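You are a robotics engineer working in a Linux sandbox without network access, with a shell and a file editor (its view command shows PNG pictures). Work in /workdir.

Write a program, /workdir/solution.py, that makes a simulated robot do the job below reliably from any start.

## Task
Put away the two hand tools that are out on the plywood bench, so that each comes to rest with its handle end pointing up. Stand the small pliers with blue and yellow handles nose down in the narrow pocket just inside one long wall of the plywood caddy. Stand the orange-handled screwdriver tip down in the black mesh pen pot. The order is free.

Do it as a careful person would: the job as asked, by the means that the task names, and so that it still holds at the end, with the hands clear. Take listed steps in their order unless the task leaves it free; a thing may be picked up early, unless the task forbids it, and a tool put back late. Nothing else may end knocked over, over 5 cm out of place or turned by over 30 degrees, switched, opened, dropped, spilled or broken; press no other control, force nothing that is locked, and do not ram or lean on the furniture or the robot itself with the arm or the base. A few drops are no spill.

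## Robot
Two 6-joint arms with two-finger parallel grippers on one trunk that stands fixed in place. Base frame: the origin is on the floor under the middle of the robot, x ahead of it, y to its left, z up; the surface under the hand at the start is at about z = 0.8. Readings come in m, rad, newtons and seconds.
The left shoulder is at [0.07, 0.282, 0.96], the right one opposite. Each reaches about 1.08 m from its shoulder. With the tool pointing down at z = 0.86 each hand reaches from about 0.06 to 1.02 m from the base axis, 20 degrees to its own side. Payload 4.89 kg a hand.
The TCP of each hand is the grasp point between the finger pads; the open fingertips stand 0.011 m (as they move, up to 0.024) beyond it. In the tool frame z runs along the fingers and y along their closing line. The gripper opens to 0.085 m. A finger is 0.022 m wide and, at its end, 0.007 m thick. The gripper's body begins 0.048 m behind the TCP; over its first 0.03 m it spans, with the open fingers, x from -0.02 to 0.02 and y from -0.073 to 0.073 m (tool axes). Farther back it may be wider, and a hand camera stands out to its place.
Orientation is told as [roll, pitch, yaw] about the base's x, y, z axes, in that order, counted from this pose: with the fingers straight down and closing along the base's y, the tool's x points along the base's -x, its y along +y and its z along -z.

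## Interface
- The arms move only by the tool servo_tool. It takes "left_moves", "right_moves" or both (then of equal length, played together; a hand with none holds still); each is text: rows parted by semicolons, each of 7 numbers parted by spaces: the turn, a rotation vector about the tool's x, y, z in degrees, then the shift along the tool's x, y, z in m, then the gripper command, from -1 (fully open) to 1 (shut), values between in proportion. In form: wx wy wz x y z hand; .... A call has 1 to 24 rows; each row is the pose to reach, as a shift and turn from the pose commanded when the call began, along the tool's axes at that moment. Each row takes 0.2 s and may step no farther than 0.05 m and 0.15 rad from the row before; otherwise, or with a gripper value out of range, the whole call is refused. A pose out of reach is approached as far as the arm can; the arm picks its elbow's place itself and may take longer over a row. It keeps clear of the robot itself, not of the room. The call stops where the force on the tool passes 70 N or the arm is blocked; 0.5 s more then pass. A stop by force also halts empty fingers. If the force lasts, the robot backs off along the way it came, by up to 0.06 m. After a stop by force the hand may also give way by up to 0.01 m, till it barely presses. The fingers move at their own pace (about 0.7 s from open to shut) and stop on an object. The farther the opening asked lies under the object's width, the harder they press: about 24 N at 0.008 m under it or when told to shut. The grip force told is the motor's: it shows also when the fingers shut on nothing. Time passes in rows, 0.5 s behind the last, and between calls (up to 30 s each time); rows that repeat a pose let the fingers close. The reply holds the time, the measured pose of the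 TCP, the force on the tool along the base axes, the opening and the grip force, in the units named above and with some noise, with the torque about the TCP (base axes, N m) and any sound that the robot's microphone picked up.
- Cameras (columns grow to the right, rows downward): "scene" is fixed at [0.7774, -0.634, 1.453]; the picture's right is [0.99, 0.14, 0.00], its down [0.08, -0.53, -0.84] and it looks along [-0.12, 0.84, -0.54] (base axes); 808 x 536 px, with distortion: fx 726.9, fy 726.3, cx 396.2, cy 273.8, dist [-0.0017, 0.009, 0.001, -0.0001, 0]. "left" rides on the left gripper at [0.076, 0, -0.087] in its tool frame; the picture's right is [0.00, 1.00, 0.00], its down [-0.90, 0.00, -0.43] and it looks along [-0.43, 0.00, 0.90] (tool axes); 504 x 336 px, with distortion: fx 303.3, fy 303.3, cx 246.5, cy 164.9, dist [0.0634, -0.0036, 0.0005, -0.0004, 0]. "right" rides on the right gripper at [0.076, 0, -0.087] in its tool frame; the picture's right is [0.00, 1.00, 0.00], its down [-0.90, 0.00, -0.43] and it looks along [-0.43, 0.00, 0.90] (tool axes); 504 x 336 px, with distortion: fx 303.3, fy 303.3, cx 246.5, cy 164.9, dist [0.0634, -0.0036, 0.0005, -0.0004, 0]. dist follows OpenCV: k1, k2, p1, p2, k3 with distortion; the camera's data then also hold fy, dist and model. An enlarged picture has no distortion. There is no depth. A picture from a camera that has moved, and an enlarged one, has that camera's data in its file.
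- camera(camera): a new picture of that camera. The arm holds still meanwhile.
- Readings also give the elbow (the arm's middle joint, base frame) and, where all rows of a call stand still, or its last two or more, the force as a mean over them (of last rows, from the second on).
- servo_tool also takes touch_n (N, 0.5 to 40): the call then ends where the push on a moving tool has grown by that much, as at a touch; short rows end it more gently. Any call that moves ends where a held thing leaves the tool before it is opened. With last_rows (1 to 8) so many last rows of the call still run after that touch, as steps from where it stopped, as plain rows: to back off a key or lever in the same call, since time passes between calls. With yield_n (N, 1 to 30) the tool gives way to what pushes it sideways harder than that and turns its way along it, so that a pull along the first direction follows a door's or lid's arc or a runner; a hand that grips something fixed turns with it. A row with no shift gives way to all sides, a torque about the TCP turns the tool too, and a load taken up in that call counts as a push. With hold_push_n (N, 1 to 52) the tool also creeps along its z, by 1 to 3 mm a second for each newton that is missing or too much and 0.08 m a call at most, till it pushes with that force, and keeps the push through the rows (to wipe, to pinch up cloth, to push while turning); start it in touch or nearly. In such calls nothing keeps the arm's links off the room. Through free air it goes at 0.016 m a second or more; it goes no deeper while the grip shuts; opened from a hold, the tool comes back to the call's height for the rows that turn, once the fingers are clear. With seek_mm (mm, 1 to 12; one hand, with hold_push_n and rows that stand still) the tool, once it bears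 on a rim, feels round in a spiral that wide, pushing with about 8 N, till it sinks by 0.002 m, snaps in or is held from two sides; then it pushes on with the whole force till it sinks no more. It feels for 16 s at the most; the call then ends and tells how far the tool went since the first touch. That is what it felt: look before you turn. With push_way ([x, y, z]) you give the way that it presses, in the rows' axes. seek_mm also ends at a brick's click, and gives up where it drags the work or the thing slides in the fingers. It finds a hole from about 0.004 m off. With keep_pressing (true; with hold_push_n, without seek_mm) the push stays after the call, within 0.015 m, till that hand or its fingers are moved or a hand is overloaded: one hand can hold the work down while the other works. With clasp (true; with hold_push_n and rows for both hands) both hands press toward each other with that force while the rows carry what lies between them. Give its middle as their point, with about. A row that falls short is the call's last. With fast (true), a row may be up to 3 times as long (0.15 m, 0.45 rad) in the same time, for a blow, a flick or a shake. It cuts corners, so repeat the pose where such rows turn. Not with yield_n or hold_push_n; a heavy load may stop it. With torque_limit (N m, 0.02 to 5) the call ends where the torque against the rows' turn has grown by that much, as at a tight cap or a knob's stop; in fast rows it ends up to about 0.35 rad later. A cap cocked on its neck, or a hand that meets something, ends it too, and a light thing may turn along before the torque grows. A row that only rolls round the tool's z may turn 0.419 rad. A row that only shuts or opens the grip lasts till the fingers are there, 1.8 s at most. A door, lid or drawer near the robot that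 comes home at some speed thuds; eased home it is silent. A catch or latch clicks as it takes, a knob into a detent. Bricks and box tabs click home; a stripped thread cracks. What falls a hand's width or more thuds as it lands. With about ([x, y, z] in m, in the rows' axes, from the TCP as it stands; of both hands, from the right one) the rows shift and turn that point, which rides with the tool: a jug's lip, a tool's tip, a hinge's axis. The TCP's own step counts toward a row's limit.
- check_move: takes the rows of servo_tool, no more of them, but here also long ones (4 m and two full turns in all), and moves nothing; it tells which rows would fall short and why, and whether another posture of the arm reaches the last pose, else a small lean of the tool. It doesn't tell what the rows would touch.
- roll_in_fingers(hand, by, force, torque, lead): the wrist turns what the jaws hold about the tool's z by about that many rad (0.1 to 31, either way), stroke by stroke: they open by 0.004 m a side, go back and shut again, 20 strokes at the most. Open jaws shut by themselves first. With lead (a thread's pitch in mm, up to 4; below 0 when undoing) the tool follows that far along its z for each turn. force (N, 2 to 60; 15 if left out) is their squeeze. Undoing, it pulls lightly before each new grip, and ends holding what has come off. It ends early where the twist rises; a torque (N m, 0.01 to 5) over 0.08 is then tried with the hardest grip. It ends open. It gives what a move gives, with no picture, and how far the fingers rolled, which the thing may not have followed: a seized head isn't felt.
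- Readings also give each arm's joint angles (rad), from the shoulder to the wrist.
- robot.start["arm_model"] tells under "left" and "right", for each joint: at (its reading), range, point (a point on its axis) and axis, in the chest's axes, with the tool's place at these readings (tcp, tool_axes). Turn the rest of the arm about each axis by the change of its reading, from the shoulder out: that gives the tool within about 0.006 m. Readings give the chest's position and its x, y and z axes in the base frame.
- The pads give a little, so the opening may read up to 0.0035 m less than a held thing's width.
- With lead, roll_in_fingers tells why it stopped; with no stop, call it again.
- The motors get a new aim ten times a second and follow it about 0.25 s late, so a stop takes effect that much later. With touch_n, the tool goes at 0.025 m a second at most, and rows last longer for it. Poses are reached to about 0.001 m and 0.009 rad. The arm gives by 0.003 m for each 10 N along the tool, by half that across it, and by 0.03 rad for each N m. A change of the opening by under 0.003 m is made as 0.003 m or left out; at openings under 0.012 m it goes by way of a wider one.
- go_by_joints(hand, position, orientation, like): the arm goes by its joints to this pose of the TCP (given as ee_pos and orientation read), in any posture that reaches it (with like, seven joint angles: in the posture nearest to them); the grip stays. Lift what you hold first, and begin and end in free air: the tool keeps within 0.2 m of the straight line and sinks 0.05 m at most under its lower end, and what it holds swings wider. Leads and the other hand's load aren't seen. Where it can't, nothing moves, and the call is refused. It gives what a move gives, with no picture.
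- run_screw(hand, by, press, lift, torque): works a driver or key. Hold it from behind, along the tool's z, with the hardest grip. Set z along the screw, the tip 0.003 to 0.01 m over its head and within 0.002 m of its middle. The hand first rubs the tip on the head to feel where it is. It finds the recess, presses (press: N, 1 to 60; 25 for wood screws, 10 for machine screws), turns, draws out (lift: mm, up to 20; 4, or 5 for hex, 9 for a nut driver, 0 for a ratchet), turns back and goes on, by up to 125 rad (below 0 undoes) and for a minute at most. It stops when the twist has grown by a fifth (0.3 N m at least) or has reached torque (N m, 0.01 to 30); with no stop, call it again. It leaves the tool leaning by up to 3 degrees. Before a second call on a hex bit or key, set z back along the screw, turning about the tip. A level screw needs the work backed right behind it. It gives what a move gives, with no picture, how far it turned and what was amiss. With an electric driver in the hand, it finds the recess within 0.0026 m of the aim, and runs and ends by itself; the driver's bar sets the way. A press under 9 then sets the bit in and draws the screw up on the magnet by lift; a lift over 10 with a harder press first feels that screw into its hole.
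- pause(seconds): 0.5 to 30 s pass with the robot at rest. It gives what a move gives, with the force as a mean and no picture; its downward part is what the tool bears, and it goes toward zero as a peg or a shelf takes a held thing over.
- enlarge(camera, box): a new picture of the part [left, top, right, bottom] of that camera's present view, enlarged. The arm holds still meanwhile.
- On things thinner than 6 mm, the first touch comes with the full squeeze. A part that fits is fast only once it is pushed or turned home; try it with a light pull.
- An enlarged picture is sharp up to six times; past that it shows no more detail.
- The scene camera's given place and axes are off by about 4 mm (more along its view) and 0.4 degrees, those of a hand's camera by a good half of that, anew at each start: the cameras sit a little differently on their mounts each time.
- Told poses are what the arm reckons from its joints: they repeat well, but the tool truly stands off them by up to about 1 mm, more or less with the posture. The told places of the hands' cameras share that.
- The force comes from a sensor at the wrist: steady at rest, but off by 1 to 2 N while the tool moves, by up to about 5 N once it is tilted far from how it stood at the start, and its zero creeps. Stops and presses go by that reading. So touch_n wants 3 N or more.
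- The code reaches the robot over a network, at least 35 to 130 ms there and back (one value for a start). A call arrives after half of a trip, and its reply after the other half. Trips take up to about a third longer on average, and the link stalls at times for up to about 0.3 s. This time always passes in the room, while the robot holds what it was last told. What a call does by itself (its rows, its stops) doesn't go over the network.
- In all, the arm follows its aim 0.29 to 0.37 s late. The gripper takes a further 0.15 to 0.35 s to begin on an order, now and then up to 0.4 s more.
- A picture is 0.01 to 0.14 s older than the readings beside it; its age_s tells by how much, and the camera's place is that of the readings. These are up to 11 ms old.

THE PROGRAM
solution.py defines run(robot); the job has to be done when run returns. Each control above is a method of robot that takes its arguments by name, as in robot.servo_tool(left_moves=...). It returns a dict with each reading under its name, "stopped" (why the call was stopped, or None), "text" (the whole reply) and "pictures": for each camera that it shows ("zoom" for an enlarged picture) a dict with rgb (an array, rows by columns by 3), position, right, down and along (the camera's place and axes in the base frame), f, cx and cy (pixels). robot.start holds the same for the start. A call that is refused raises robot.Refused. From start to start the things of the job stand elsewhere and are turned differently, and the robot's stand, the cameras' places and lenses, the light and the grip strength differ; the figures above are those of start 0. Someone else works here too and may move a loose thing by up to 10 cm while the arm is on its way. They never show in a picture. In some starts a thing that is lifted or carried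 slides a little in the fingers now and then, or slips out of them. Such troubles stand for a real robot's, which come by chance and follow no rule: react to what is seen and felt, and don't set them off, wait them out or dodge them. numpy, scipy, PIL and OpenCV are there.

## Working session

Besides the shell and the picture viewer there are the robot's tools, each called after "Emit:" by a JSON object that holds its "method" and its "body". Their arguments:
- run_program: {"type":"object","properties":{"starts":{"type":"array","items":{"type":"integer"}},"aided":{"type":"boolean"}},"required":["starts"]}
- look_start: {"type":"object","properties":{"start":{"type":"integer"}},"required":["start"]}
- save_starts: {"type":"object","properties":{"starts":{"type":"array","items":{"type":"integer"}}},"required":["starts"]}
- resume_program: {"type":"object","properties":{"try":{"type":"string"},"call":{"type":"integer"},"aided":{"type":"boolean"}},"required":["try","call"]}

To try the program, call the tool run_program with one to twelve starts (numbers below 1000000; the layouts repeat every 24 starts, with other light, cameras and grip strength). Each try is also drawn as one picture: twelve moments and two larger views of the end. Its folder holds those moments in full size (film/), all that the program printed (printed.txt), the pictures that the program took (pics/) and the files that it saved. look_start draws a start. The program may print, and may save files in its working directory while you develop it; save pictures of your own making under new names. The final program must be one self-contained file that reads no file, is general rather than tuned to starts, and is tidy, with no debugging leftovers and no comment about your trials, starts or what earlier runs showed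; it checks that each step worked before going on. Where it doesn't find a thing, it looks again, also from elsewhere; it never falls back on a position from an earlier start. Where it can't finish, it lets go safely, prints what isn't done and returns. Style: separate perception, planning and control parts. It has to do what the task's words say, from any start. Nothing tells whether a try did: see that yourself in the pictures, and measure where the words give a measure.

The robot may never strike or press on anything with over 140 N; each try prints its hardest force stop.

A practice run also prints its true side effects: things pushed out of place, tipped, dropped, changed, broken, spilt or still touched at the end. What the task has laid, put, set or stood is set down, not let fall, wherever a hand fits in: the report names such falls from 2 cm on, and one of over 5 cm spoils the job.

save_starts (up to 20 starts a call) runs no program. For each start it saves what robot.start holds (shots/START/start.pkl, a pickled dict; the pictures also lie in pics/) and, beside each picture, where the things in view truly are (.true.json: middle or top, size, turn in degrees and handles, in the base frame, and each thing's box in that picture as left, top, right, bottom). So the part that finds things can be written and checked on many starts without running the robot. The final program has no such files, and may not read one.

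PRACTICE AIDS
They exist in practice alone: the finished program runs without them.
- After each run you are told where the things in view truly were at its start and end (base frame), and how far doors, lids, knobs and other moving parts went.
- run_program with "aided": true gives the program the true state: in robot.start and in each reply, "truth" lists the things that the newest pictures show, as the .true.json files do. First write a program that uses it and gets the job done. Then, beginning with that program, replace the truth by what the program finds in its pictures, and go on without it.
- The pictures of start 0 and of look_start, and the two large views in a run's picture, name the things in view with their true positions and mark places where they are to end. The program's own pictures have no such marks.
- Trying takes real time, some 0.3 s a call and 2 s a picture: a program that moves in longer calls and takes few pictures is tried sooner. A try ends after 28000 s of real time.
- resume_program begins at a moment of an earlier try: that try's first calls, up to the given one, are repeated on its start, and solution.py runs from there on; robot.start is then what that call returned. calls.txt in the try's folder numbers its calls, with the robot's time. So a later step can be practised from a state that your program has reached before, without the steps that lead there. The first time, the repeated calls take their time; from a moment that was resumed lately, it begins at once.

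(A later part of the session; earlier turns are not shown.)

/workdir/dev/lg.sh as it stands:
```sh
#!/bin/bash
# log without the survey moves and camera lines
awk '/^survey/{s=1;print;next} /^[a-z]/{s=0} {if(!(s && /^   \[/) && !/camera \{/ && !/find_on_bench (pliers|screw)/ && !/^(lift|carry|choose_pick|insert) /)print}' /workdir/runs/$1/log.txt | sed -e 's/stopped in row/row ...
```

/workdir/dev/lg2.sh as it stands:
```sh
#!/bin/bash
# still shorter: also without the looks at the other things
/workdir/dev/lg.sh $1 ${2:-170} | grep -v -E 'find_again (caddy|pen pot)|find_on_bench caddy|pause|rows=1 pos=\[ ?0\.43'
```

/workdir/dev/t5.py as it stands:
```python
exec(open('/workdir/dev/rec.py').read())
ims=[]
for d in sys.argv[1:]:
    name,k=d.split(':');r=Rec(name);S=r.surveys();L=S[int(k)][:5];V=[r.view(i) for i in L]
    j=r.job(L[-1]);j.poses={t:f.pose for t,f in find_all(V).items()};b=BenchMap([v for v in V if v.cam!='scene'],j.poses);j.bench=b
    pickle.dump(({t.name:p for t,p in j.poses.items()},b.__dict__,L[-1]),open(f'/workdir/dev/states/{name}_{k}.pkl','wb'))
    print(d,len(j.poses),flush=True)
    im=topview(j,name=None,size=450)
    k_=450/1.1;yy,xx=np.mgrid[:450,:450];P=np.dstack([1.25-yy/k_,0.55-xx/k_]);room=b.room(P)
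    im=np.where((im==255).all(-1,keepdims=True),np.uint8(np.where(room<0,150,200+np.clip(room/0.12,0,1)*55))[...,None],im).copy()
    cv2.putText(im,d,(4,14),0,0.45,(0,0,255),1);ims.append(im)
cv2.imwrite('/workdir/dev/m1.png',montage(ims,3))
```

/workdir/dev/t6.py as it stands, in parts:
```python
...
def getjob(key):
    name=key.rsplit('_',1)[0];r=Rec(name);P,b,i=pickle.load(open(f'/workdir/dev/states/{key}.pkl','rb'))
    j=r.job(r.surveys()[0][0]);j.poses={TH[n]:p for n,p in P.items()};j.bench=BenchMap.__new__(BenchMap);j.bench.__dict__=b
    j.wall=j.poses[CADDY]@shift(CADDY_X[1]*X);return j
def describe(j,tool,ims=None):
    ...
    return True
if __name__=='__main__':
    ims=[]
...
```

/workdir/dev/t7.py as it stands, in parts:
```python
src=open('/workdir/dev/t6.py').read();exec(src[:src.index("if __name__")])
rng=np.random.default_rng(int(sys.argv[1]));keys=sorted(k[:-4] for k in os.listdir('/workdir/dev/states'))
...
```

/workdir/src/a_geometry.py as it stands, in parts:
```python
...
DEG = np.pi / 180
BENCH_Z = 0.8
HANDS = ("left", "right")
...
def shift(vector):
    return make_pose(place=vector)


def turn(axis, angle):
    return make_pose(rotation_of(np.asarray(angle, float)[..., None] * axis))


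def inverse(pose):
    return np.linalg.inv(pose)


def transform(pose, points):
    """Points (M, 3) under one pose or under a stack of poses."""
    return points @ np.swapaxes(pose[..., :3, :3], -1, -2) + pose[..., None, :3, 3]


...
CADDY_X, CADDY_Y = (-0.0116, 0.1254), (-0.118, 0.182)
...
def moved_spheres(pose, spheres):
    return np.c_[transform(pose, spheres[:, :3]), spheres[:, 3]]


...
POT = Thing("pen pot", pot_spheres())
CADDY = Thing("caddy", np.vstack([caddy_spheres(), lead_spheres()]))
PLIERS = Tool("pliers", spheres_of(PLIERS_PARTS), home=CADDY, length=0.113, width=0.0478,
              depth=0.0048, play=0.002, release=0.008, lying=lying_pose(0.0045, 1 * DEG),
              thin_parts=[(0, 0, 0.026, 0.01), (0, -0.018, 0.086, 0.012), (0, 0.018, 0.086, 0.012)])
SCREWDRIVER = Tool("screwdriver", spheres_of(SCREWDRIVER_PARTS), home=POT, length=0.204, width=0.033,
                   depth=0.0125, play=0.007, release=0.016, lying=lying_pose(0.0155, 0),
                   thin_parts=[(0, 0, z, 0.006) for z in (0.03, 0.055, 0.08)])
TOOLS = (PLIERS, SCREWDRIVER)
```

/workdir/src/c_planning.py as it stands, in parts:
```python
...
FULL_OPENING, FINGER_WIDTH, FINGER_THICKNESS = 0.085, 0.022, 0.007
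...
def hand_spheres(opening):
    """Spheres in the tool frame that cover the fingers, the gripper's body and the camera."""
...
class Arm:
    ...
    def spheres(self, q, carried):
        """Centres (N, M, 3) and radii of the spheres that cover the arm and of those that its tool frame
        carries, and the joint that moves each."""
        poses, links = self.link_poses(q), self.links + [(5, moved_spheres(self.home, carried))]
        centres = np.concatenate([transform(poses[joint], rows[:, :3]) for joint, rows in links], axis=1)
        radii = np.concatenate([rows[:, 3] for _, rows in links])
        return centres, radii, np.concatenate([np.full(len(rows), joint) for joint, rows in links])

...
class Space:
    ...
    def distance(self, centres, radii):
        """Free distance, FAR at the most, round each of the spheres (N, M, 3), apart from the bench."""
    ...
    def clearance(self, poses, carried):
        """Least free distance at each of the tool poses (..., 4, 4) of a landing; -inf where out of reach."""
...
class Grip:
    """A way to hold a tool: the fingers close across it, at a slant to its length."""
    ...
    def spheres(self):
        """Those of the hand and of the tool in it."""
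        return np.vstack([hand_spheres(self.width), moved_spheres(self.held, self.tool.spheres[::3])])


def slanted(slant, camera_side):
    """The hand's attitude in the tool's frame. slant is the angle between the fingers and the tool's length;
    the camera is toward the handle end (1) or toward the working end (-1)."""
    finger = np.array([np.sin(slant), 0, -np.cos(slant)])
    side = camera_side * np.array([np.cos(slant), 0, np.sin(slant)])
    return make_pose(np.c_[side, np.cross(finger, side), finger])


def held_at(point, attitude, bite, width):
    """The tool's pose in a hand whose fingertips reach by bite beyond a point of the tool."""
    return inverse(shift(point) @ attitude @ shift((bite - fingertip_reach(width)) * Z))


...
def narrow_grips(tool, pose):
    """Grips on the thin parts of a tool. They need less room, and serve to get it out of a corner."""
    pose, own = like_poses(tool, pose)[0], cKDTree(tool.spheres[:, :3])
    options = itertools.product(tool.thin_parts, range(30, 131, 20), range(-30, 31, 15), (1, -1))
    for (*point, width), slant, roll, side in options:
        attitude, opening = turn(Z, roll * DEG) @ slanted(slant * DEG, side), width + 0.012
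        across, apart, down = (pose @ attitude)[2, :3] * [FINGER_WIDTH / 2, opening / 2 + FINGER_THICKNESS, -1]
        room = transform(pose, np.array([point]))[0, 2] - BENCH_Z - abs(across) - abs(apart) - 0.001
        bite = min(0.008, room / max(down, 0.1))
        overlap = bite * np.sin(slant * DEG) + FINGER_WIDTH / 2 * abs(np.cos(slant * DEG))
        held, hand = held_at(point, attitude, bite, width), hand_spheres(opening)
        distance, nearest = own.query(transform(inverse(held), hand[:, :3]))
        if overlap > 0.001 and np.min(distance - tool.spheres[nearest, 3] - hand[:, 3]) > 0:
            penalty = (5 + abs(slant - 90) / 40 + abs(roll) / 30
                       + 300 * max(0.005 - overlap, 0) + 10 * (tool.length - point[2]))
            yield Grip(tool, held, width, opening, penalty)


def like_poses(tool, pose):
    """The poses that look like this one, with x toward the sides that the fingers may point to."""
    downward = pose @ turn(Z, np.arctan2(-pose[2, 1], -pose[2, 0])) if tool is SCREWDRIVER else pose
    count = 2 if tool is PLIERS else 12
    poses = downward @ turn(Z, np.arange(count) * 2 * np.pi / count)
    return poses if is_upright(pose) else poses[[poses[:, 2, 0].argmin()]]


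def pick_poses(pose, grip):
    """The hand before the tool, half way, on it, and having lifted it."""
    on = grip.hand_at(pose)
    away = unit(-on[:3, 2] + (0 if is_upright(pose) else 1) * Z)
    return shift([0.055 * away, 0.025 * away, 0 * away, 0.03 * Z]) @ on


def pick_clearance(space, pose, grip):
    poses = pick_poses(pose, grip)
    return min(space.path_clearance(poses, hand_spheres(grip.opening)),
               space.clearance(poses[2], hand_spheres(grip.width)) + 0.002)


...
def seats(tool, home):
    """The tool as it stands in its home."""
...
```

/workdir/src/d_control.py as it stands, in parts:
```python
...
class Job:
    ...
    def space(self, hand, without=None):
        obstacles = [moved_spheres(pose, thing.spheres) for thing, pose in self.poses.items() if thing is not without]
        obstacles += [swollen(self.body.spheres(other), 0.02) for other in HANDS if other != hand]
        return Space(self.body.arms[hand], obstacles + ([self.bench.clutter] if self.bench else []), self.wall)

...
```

```bash
cd /workdir && dev/lg2.sh 023_start103 | head -70; python dev/t5.py 023_start103:0
```

```text
survey []
 find_tool screwdriver: sup=0.88 ext=2.58 [ 0.7499 -0.0327 0.8155] z[-0.999 -0.054 0. ] y[ 0.054 -0.999 0. ] (1.2s)
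 find_tool pliers: sup=0.69 ext=2.06 [ 0.9291 -0.1063 0.8045] z[-0.042 0.999 0.017] y[-0.999 -0.042 -0. ] (2.1s)
 find_on_bench pen pot: sup=0.72 ext=2.36 [ 0.8087 -0.2012 0.8 ] z[-0. 0. 1.] y[-0.071 0.997 -0. ]
 no pick
 no pick
 pick left cost=1.34 pen=0.30 open=0.058 w=0.033 grip=[-0.0131 -0. 0.1611] z[ 0.906 -0. -0.423] y[ 0. -1. 0.] (2.8s)
take [] screwdriver
 [11] t=133.4 left rows=22 pos=[ 0.5784 -0.0413 0.8828] open=0.0585 F=[-0.1, -1.5, -0.8] 
 find_again pliers: sup=0.70 ext=1.14 [ 0.9283 -0.1053 0.8045] z[-0.044 0.999 0.017] y[-0.999 -0.044 -0. ]
 find_again screwdriver: sup=0.85 ext=0.48 [ 0.7487 -0.0319 0.8155] z[-0.999 -0.041 0. ] y[ 0.041 -0.999 -0. ]
 [15] t=135.4 left rows=3 pos=[ 0.5755 -0.0386 0.8821] open=0.0585 F=[-0.3, -1.6, -0.8] 
 [16] t=139.3 left rows=16 pos=[ 0.588 -0.0386 0.8288] open=0.0585 F=[-0.9, -1.5, -0.5] 
 find_again pliers: sup=0.70 ext=0.79 [ 0.9281 -0.1067 0.8045] z[-0.045 0.999 0.017] y[-0.999 -0.046 -0. ]
 find_again screwdriver: sup=0.78 ext=0.41 [ 0.7479 -0.0293 0.8155] z[-0.998 -0.056 0. ] y[ 0.056 -0.998 0. ]
 [20] t=142.1 left rows=1 pos=[ 0.5879 -0.0387 0.829 ] open=0.0338 F=[-1.0, -1.7, -0.4] 
 [21] t=144.0 left rows=6 pos=[ 0.5881 -0.0387 0.8589] open=0.0338 F=[-0.4, -1.3, -2.0] 
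 find_in_hand screwdriver: sup=0.79 ext=0.41 [ 0.7493 -0.0383 0.8384] z[-0.999 0.011 0.036] y[-0.008 -0.997 0.077]
 route clear=True gap=0.027 q0=[0.61 0.59 1.74 2.69 1.83 0.61] q1=[0.44 1.05 0.55 2.34 1.04 2.72]
 [23] t=149.4 left rows=22 pos=[ 0.8288 -0.2333 1.0793] open=0.0338 F=[-2.5, -1.6, -1.3] 
 carried to 10
 find_in_hand screwdriver: sup=0.69 ext=0.62 [ 0.818 -0.2145 0.9165] z[ 0.087 -0.199 0.976] y[0.844 0.535 0.034]
 [27] t=153.9 left rows=13 pos=[ 0.8327 -0.236 1.0288] open=0.0331 F=[-2.8, -1.7, -0.8] 
 find_in_hand screwdriver: sup=0.70 ext=0.74 [ 0.8185 -0.2286 0.8668] z[ 0.113 -0.133 0.985] y[0.724 0.69 0.01 ]
 [31] t=157.1 left rows=7 pos=[ 0.8337 -0.2336 1.0273] open=0.0331 F=[-2.9, -0.8, -1.1] 
 find_in_hand screwdriver: sup=0.68 ext=0.78 [ 0.8166 -0.2119 0.8652] z[ 0.108 -0.212 0.971] y[0.783 0.62 0.049]
 [35] t=159.7 left rows=6 pos=[ 0.8333 -0.2352 1.0442] open=0.0331 F=[-2.9, -0.5, -1.5] 
 SETBACK in lift: the left hand's move ended early: it fell short of its goal
 SETBACK in insert: the left hand's move ended early: it fell short of its goal
recover ['left']
 [37] t=162.4 left rows=6 pos=[ 0.8323 -0.2349 1.0517] open=0.0331 F=[-2.6, -0.9, -1.2] 
 SETBACK in lift: the left hand's move ended early: it fell short of its goal
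 route clear=True gap=0.017 q0=[0.4 1.28 0.1 1.9 0.83 2.43] q1=[0.71 0.95 0.87 1.22 1.95 1.8 ]
 [39] t=169.0 left rows=20 pos=[ 0.5458 -0.0566 0.8691] open=0.0319 F=[1.1, -3.7, -1.5] 
 carried to 5
lower ['left']
 [41] t=174.1 left rows=24 pos=[ 0.5457 -0.0564 0.8332] open=0.0319 F=[0.6, -3.0, 0.7] stop=row 15: TOUCH
release ['left']
 [44] t=178.6 left rows=1 pos=[ 0.5459 -0.0565 0.8337] open=0.0498 F=[0.2, -2.7, 2.2] 
 [45] t=180.8 left rows=7 pos=[ 0.5533 -0.0879 0.8707] open=0.049 F=[0.7, -3.1, -1.1] 
 [46] t=183.1 left rows=8 pos=[ 0.5576 -0.1048 0.9171] open=0.049 F=[0.3, -3.2, -0.7] 
recover ['right']
survey []
 find_tool screwdriver: sup=0.90 ext=2.30 [0.6014 0.0976 0.8155] z[-0.433 -0.901 0. ] y[ 0.901 -0.433 -0. ] (1.1s)
 find_tool pliers: sup=0.69 ext=2.05 [ 0.9296 -0.1064 0.8045] z[-0.049 0.999 0.017] y[-0.999 -0.049 -0. ] (2.2s)
 find_on_bench pen pot: sup=0.73 ext=2.39 [ 0.8087 -0.2012 0.8 ] z[-0. 0. 1.] y[ 0.002 1. -0. ]
 no pick
 no pick
 pick left cost=0.99 pen=0.30 open=0.058 w=0.033 grip=[-0.0131 -0. 0.1611] z[ 0.906 -0. -0.423] y[ 0. -1. 0.] (3.0s)
take [] screwdriver
 [61] t=222.5 left rows=24 pos=[ 0.5261 -0.0579 0.8824] open=0.0585 F=[0.6, -1.7, -0.7] 
 find_again pliers: sup=0.71 ext=0.79 [ 0.9289 -0.1074 0.8045] z[-0.051 0.999 0.017] y[-0.999 -0.051 -0. ]
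 find_again screwdriver: None
 find_again screwdriver: None
 SETBACK in take: the screwdriver is not where it was seen before
recover ['left']
 [66] t=227.1 left rows=8 pos=[ 0.5215 -0.0672 0.9307] open=0.0585 F=[0.0, -2.4, -0.8] 
recover ['right']
survey []
 find_tool screwdriver: sup=0.85 ext=1.45 [0.536 0.1099 0.8155] z[-0.394 -0.919 0. ] y[ 0.919 -0.394 -0. ] (1.0s)
 find_tool pliers: sup=0.72 ext=2.04 [ 0.9299 -0.106 0.8045] z[-0.051 0.999 0.017] y[-0.999 -0.051 -0. ] (1.5s)
 find_on_bench pen pot: sup=0.73 ext=2.35 [ 0.8087 -0.2011 0.8 ] z[-0. 0. 1.] y[-0.004 1. -0. ]
 no pick
 no pick
 pick left cost=1.00 pen=0.30 open=0.058 w=0.033 grip=[-0.0131 -0. 0.1611] z[ 0.906 -0. -0.423] y[ 0. -1. 0.] (2.8s)
take [] screwdriver
 [80] t=263.3 left rows=23 pos=[ 0.4667 -0.0492 0.8828] open=0.0585 F=[0.3, -1.7, -0.6] 
 find_again pliers: sup=0.69 ext=0.79 [ 0.9282 -0.1065 0.8045] z[-0.048 0.999 0.017] y[-0.999 -0.048 -0. ]
 find_again screwdriver: sup=0.92 ext=0.48 [0.5343 0.1101 0.8155] z[-0.409 -0.912 0. ] y[ 0.912 -0.409 -0. ]
 [84] t=265.3 left rows=3 pos=[ 0.4643 -0.0481 0.8815] open=0.0585 F=[1.0, -1.6, -1.1] 
023_start103:0 4
```

View /workdir/dev/m1.png

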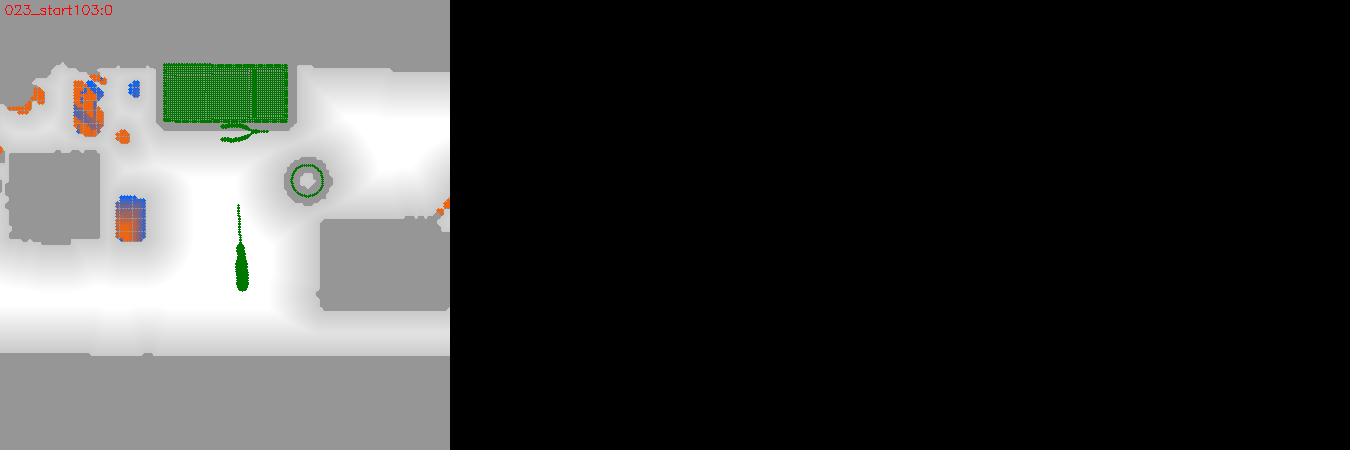

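```bash
cd /workdir && cat dev/load.py && cat > dev/t10.py <<'E'
src=open('/workdir/dev/t6.py').read();exec(src[:src.index("if __name__")])
rng=np.random.default_rng(int(sys.argv[1]));keys=sorted(k[:-4] for k in os.listdir('/workdir/dev/states') if k.endswith('_0.pkl'))
def cases(count,share=0.75):
    for n in range(count):
        key=keys[rng.integers(len(keys))];j=getjob(key);tool=PLIERS if rng.random()<share else SCREWDRIVER
        if tool is SCREWDRIVER: j.poses[PLIERS]=seats(PLIERS,j.poses[CADDY]).poses[0]
        near=CADDY if tool is PLIERS or rng.random()<0.5 else POT
        tree=cKDTree(moved_spheres(j.poses[near],near.spheres)[:,:3])
        while True:
            c=j.poses[near][:2,3]+[rng.uniform(-0.15,0 if near is CADDY else 0.15),rng.uniform(-0.1,0.1)]
            P=shift([*c,0.8])@turn(Z,rng.uniform(0,7))@tool.lying@shift(-tool.length/2*Z)
            S=moved_spheres(P,tool.spheres);gap=(tree.query(S[:,:3])[0]-S[:,3]).min()
            if 0<gap<0.025 and j.space('left',tool).distance(S[None,:,:3],S[:,3]).min()>0.0 and S[:,0].max()<j.poses[CADDY][0,3]: break
        j.poses[tool]=P
        yield j,tool,f"{key[4:]} {near.name[:3]} gap {gap*1000:2.0f} {P[:2,3].round(2)} {round(np.degrees(np.arctan2(P[1,2],P[0,2]))):4d}"
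if __name__=='__main__' and sys.argv[0].endswith('t10.py'):
    for j,tool,text in cases(int(sys.argv[2])):
        print(text,end='');describe(j,tool)
E
(timeout 550 python dev/t10.py 1 24 > /tmp/a1.txt 2>&1 & timeout 550 python dev/t10.py 2 24 > /tmp/a2.txt 2>&1 & wait); cat /tmp/a1.txt /tmp/a2.txt | cut -c1-130
```

```text
import pickle,json,time,sys,os
sys.path.insert(0,'/workdir/dev')
from mont import montage
for f in ['src/a_geometry.py','src/b_perception.py','src/c_planning.py','src/d_control.py','dev/truth.py']:
    if os.path.exists('/workdir/'+f): exec(compile(open('/workdir/'+f).read(),f,'exec'))
np.set_printoptions(precision=4,suppress=True,linewidth=160)
def shot(s):
    st=pickle.load(open(f'/workdir/shots/{s}/start.pkl','rb'));T={}
    for c in ['scene','left','right']: T.update(true_things(json.load(open(f'/workdir/shots/{s}/pics/000_{c}.true.json'))['things']))
    return st,T
start47_0 cad gap 24 [0.93 0.04] -110   screwd direct right sl  65 roll -0 top 1 z 0.161 op 0.058 c 1.3 free 29 (2s) gap 24 zmax 1
start48_0 pen gap  9 [0.82 0.04] -104   screwd direct right sl  65 roll -0 top 1 z 0.161 op 0.058 c 1.3 free 29 (2s) gap 7 zmax 1.
start56_0 cad gap  5 [0.71 0.04]   25   screwd direct left  sl  85 roll -0 top 1 z 0.156 op 0.058 c 2.4 free 13 (1s) gap 6 zmax 1.
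start55_0 cad gap  0 [ 0.74 -0.06]    2   screwd direct right sl  95 roll 0 top 0 z 0.169 op 0.058 c 8.6 free 1 (1s) gap 2 zmax 1.
start51_0 cad gap 18 [0.89 0.1 ] -177   pliers direct left  sl  53 roll -0 top 1 z 0.092 op 0.073 c 9.0 free 3 (1s) gap 13 zmax 0.
start38_0 cad gap 14 [ 0.84 -0.05]   44   pliers spare  right sl 103 roll -0 top 1 z 0.082 op 0.073 c 4.1 free 2 (1s) gap 13 zmax 
start30_0 cad gap 13 [ 0.81 -0.08]   53   pliers spare  right sl  90 roll 0 top 0 z 0.026 op 0.022 c 6.8 free 18 (1s) gap 5 zmax 0
start36_0 cad gap  1 [ 0.9  -0.08]  124   pliers direct left  sl  53 roll -0 top 1 z 0.092 op 0.073 c 5.1 free 2 (1s) gap 1 zmax 0
start34_0 cad gap  8 [ 0.81 -0.07]   51   screwd direct right sl 105 roll -0 top 1 z 0.152 op 0.058 c 11.8 free 1 (1s) gap 8 zmax 
start42_0 cad gap  5 [0.93 0.19]  -66   pliers spare  left  sl 110 roll 0 top 0 z 0.078 op 0.024 c 7.5 free 9 (1s) gap 8 zmax 0.86
start32_0 cad gap  8 [0.78 0.09]   23   pliers spare  left  sl 103 roll -0 top 1 z 0.082 op 0.073 c 2.7 free 14 (2s) gap 11 zmax 0
start50_0 pen gap  8 [ 0.67 -0.29]   33   screwd spare  right sl  90 roll -0 top 1 z 0.080 op 0.018 c 6.6 free 18 (7s) gap 6 zmax 
start36_0 cad gap 23 [ 0.77 -0.01]   26   pliers spare  left  sl  88 roll -0 top 1 z 0.087 op 0.073 c 1.7 free 14 (2s) gap 22 zmax
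start37_0 cad gap 13 [0.89 0.1 ] -143   pliers spare  left  sl  90 roll 0 top 0 z 0.086 op 0.024 c 5.9 free 18 (1s) gap 13 zmax 0.
start57_0 cad gap 22 [ 0.87 -0.03]  151   screwd direct right sl  65 roll -0 top 1 z 0.161 op 0.058 c 1.0 free 29 (4s) gap 22 zmax
start37_0 cad gap  1 [ 0.79 -0.  ]  -26   pliers spare  right sl  90 roll 0 top 0 z 0.086 op 0.024 c 8.4 free 2 (1s) gap 6 zmax 0.
start49_0 pen gap 19 [ 0.75 -0.08]   19   screwd direct right sl  95 roll 0 top 0 z 0.154 op 0.058 c 9.3 free 17 (1s) gap 17 zmax 
start30_0 pen gap  2 [ 0.83 -0.  ]  155   screwd direct right sl  65 roll -0 top 1 z 0.161 op 0.058 c 1.3 free 29 (3s) gap 0 zmax 
start40_0 cad gap 12 [ 0.89 -0.04]  141   pliers spare  left  sl  90 roll -0 top 1 z 0.086 op 0.024 c 6.0 free 18 (2s) gap 12 zmax
start50_0 cad gap 22 [ 0.78 -0.07]   63   screwd spare  right sl 105 roll -0 top 1 z 0.137 op 0.058 c 3.2 free 8 (6s) gap 17 zmax 
start34_0 cad gap 23 [0.89 0.04]   79   pliers spare  left  sl  90 roll -0 top 1 z 0.086 op 0.024 c 6.6 free 11 (1s) gap 23 zmax 0
start38_0 cad gap 15 [ 0.89 -0.  ]  -73   pliers spare  left  sl 110 roll 0 top 0 z 0.017 op 0.022 c 7.7 free 15 (1s) gap 16 zmax 
start37_0 cad gap  2 [0.78 0.07]  -10   pliers spare  right sl 108 roll -0 top 1 z 0.083 op 0.073 c 2.8 free 18 (1s) gap 9 zmax 0.
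start49_0 cad gap 17 [0.99 0.07]  175   pliers direct left  sl  63 roll -0 top 1 z 0.089 op 0.073 c 3.2 free 21 (0s) gap 13 zmax 0
start56_0 cad gap 13 [0.78 0.01]   28   pliers spare  left  sl 103 roll -0 top 1 z 0.082 op 0.073 c 2.6 free 14 (2s) gap 16 zmax 0
start38_0 cad gap  8 [0.86 0.14]  -49   pliers spare  left  sl 123 roll -0 top 1 z 0.081 op 0.061 c 6.3 free 2 (1s) gap 10 zmax 0.
start103_0 cad gap 25 [0.93 0.15] -123   screwd direct left  sl  65 roll -0 top 1 z 0.161 op 0.058 c 1.2 free 29 (3s) gap 25 zmax 
start40_0 cad gap 23 [ 0.67 -0.05]   12   screwd direct right sl  85 roll 0 top 0 z 0.156 op 0.058 c 3.4 free 19 (1s) gap 24 zmax 
start38_0 cad gap  8 [ 0.83 -0.04]   20   pliers spare  left  sl 108 roll -0 top 1 z 0.083 op 0.073 c 2.8 free 16 (1s) gap 11 zmax
start54_0 cad gap  8 [0.89 0.06]  107   pliers spare  left  sl  70 roll 0 top 0 z 0.094 op 0.024 c 7.6 free 7 (1s) gap 8 zmax 0.94
start36_0 cad gap 21 [0.82 0.1 ]  -64   pliers spare  left  sl  90 roll 0 top 0 z 0.086 op 0.024 c 6.1 free 14 (2s) gap 23 zmax 0.
start38_0 cad gap 12 [ 0.76 -0.02]  -27   screwd direct right sl  85 roll -0 top 1 z 0.141 op 0.058 c 3.5 free 14 (1s) gap 1 zmax 
start44_0 cad gap 19 [0.98 0.06]  106   pliers spare  left  sl  70 roll -0 top 1 z 0.094 op 0.024 c 6.5 free 15 (1s) gap 16 zmax 0
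start103_0 cad gap 10 [ 0.83 -0.09]   -2   pliers spare  right sl 103 roll -0 top 1 z 0.082 op 0.073 c 3.2 free 14 (2s) gap 15 zma
start26_0 cad gap  6 [ 0.73 -0.01]   42   screwd direct left  sl  85 roll -0 top 1 z 0.141 op 0.058 c 3.4 free 8 (1s) gap 7 zmax 1
start40_0 cad gap  6 [ 0.9  -0.02]  124   pliers direct left  sl  53 roll -0 top 1 z 0.092 op 0.073 c 4.4 free 7 (0s) gap 6 zmax 0
start103_0 cad gap  0 [0.95 0.01] -165   pliers direct left  sl  63 roll -0 top 1 z 0.089 op 0.073 c 3.3 free 21 (1s) gap 0 zmax 1
start44_0 pen gap 25 [0.71 0.09]    8   screwd direct left  sl  85 roll -0 top 1 z 0.141 op 0.058 c 4.5 free 2 (1s) gap 9 zmax 1.0
start103_0 cad gap 20 [ 0.82 -0.11]   22   pliers spare  right sl  98 roll -0 top 1 z 0.083 op 0.073 c 2.8 free 14 (2s) gap 23 zma
start55_0 cad gap 10 [ 0.94 -0.06] -116   pliers spare  right sl  90 roll 0 top 0 z 0.086 op 0.024 c 6.6 free 11 (1s) gap 10 zmax 
start47_0 cad gap  5 [ 0.83 -0.01]   -9   pliers spare  right sl 108 roll -0 top 1 z 0.083 op 0.073 c 2.9 free 18 (2s) gap 12 zmax
start34_0 cad gap  1 [ 0.85 -0.04]   36   pliers spare  right sl 118 roll -0 top 1 z 0.082 op 0.073 c 5.4 free 1 (2s) gap 4 zmax 0
start34_0 cad gap  6 [ 0.95 -0.01] -141   pliers direct left  sl  53 roll -0 top 1 z 0.092 op 0.073 c 4.8 free 17 (0s) gap 6 zmax 
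start53_0 pen gap 12 [ 0.93 -0.1 ]  160   screwd direct right sl  65 roll -0 top 1 z 0.161 op 0.058 c 1.3 free 29 (2s) gap 10 zmax
start55_0 cad gap 17 [0.94 0.1 ] -134   pliers direct left  sl  63 roll -0 top 1 z 0.089 op 0.073 c 3.6 free 21 (1s) gap 13 zmax 1
start48_0 cad gap 12 [0.88 0.08]   68   pliers spare  left  sl 110 roll -0 top 1 z 0.078 op 0.024 c 6.8 free 14 (1s) gap 13 zmax 0
start42_0 pen gap  2 [ 0.7  -0.03]   16   screwd direct left  sl  85 roll -0 top 1 z 0.141 op 0.058 c 2.9 free 26 (1s) gap 1 zmax 
start54_0 cad gap  5 [ 0.78 -0.01]   -5   pliers NONE
```

```bash
cd /workdir && cat > dev/t11.py <<'E'
src=open('/workdir/dev/t6.py').read();exec(src[:src.index("if __name__")])
keys=sorted(k[:-4] for k in os.listdir('/workdir/dev/states') if k.endswith('_0.pkl'))
def cases(seed,count,tool=PLIERS):
    rng=np.random.default_rng(seed)
    for n in range(count):
        key=keys[rng.integers(len(keys))];j=getjob(key);C=j.poses[CADDY]
        if tool is SCREWDRIVER: j.poses[PLIERS]=seats(PLIERS,j.poses[CADDY]).poses[0]
        for _ in range(100):
            a=rng.choice([90,-90])+rng.normal(0,14);gap=rng.uniform(0,0.008);y=rng.uniform(-0.09,0.12)
            L=shift([0,y,0])@turn(Z,a*DEG)@tool.lying@shift(-tool.length/2*Z);S=moved_spheres(L,tool.spheres)
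            P=C@shift([CADDY_X[0]-gap-(S[:,0]+S[:,3]).max(),0,0])@L;S=moved_spheres(P,tool.spheres)
            if j.space('left',tool).distance(S[None,:,:3],S[:,3]).min()>-0.0005: break
        j.poses[tool]=P
        yield j,tool,f"{key[4:]} x {C[0,3]:.2f} gap {gap*1000:1.0f} y {y:5.2f} a {a:4.0f}"
if sys.argv[0].endswith('t11.py'):
    for j,tool,text in cases(int(sys.argv[1]),int(sys.argv[2]),TOOLS[int(sys.argv[3])]):
        print(text,end='');describe(j,tool)
E
timeout 280 python dev/t11.py 1 24 0 > /tmp/a1.txt 2>&1 &
sleep 5; cp src/c_planning.py /tmp/c_old.py; sed -i 's/range(-30, 31, 15)/range(-30, 31, 10)/' src/c_planning.py; timeout 280 python dev/t11.py 1 24 0 > /tmp/a2.txt 2>&1; wait; grep -c NONE /tmp/a1.txt /tmp/a2.txt; cut -c1-140 /tmp/a2.txt
```

```text
/tmp/a1.txt:20
/tmp/a2.txt:20
start47_0 x 0.97 gap 1 y  0.11 a  -78   pliers NONE
start37_0 x 0.91 gap 7 y -0.00 a   96   pliers NONE
start51_0 x 0.92 gap 6 y  0.02 a  -86   pliers NONE
start55_0 x 0.97 gap 2 y  0.01 a   88   pliers NONE
start103_0 x 0.97 gap 2 y -0.03 a   86   pliers NONE
start26_0 x 0.91 gap 4 y  0.12 a  -94   pliers NONE
start53_0 x 1.02 gap 4 y -0.03 a -116   pliers NONE
start53_0 x 1.02 gap 1 y  0.04 a   93   pliers NONE
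start44_0 x 1.02 gap 4 y  0.07 a   89   pliers NONE
start56_0 x 0.92 gap 5 y  0.08 a   98   pliers NONE
start34_0 x 0.97 gap 2 y -0.07 a  -80   pliers spare  right sl  30 roll 0 top 0 z 0.116 op 0.024 c 14.5 free 2 (1s) gap 2 zmax 0.91 back Tru
start36_0 x 0.92 gap 7 y  0.01 a  103   pliers spare  left  sl  70 roll -0 top 1 z 0.094 op 0.024 c 8.3 free 2 (1s) gap 7 zmax 0.85 back Tru
start56_0 x 0.92 gap 5 y  0.06 a  -89   pliers NONE
start38_0 x 0.97 gap 2 y  0.04 a   93   pliers NONE
start56_0 x 0.92 gap 1 y  0.01 a -113   pliers NONE
start55_0 x 0.97 gap 5 y -0.08 a   79   pliers NONE
start57_0 x 0.91 gap 7 y  0.10 a   85   pliers NONE
start52_0 x 0.91 gap 6 y -0.05 a  101   pliers NONE
start51_0 x 0.92 gap 7 y -0.06 a  -78   pliers spare  left  sl 110 roll 0 top 0 z 0.078 op 0.024 c 8.6 free 3 (1s) gap 8 zmax 0.87 back True
start55_0 x 0.97 gap 6 y -0.05 a   96   pliers NONE
start42_0 x 1.02 gap 2 y -0.00 a  -91   pliers NONE
start42_0 x 1.02 gap 3 y  0.06 a  -92   pliers NONE
start32_0 x 0.92 gap 7 y  0.04 a  -99   pliers NONE
start51_0 x 0.92 gap 4 y -0.05 a  107   pliers spare  left  sl  70 roll -0 top 1 z 0.094 op 0.024 c 8.0 free 3 (1s) gap 5 zmax 0.85 back Tru
```

```bash
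cd /workdir && cat > /tmp/q.py <<'E'
src=open('/workdir/dev/t6.py').read();exec(src[:src.index("if __name__")])
j=getjob('023_start103_0');tool=PLIERS;pose=like_poses(tool,j.poses[tool])[0];own=cKDTree(tool.spheres[:,:3])
sp=j.space('left',tool)
for (*point,width) in tool.thin_parts:
  for roll in (-15,-10,-5,0,5,10,15):
    slant=90;side=1
    attitude, opening = turn(Z, roll * DEG) @ slanted(slant * DEG, side), width + 0.012
    across, apart, down = (pose @ attitude)[2, :3] * [FINGER_WIDTH / 2, opening / 2 + FINGER_THICKNESS, -1]
    room = transform(pose, np.array([point]))[0, 2] - BENCH_Z - abs(across) - abs(apart) - 0.001
    bite = min(0.008, room / max(down, 0.1))
    overlap = bite * np.sin(slant * DEG) + FINGER_WIDTH / 2 * abs(np.cos(slant * DEG))
    held, hand = held_at(point, attitude, bite, width), hand_spheres(opening)
    distance, nearest = own.query(transform(inverse(held), hand[:, :3]))
    g=Grip(tool,held,width,opening,0)
    print(point,roll,f"overlap {overlap*1000:.1f} self {np.min(distance - tool.spheres[nearest, 3] - hand[:, 3])*1000:.1f} free",[round(pick_clearance(j.space(h,tool),pose,g)*1000,1) for h in HANDS], (sp.clearance(pick_poses(pose,g),hand)*1000).round(1))
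E
python /tmp/q.py
```

```text
[0, 0, 0.026] -15 overlap -0.9 self 5.9 free [np.float64(-inf), np.float64(-3.8)] [-inf -inf -inf -inf]
[0, 0, 0.026] -10 overlap 0.6 self 6.0 free [np.float64(-inf), np.float64(-10.0)] [-inf -inf -inf -inf]
[0, 0, 0.026] -5 overlap 2.2 self 5.7 free [np.float64(-inf), np.float64(-15.8)] [-inf -inf -inf -inf]
[0, 0, 0.026] 0 overlap 3.8 self 5.5 free [np.float64(-inf), np.float64(-inf)] [-inf -inf -inf -inf]
[0, 0, 0.026] 5 overlap 2.2 self 5.7 free [np.float64(-inf), np.float64(-inf)] [-inf -inf -inf -inf]
[0, 0, 0.026] 10 overlap 0.6 self 6.0 free [np.float64(-inf), np.float64(-inf)] [-inf -inf -inf -inf]
[0, 0, 0.026] 15 overlap -0.9 self 5.9 free [np.float64(-inf), np.float64(-inf)] [-inf -inf -inf -inf]
[0, -0.018, 0.086] -15 overlap -0.1 self 3.7 free [np.float64(-inf), np.float64(-9.5)] [-inf -inf -inf -inf]
[0, -0.018, 0.086] -10 overlap 1.5 self 4.7 free [np.float64(-inf), np.float64(-inf)] [-inf -inf -inf -inf]
[0, -0.018, 0.086] -5 overlap 3.2 self 5.0 free [np.float64(-inf), np.float64(-inf)] [-inf -inf -inf -inf]
[0, -0.018, 0.086] 0 overlap 4.8 self 5.0 free [np.float64(-inf), np.float64(-inf)] [-inf -inf -inf -inf]
[0, -0.018, 0.086] 5 overlap 3.2 self 5.0 free [np.float64(-inf), np.float64(-inf)] [-inf -inf -inf -inf]
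[0, -0.018, 0.086] 10 overlap 1.5 self 5.2 free [np.float64(-inf), np.float64(-inf)] [-inf -inf -inf -inf]
[0, -0.018, 0.086] 15 overlap -0.1 self 5.6 free [np.float64(-inf), np.float64(-inf)] [-inf -inf -inf -inf]
[0, 0.018, 0.086] -15 overlap -0.1 self 5.6 free [np.float64(13.8), np.float64(13.9)] [30.  23.4 13.8 23.6]
[0, 0.018, 0.086] -10 overlap 1.5 self 5.2 free [np.float64(-inf), np.float64(7.1)] [-inf -inf  6.9 -inf]
[0, 0.018, 0.086] -5 overlap 3.2 self 5.0 free [np.float64(-inf), np.float64(1.0)] [-inf -inf -inf -inf]
[0, 0.018, 0.086] 0 overlap 4.8 self 5.0 free [np.float64(-inf), np.float64(-inf)] [-inf -inf -inf -inf]
[0, 0.018, 0.086] 5 overlap 3.2 self 5.0 free [np.float64(-inf), np.float64(-inf)] [-inf -inf -inf -inf]
[0, 0.018, 0.086] 10 overlap 1.5 self 4.7 free [np.float64(-inf), np.float64(-inf)] [-inf -inf -inf -inf]
[0, 0.018, 0.086] 15 overlap -0.1 self 3.7 free [np.float64(-inf), np.float64(-inf)] [-inf -inf -inf -inf]
```

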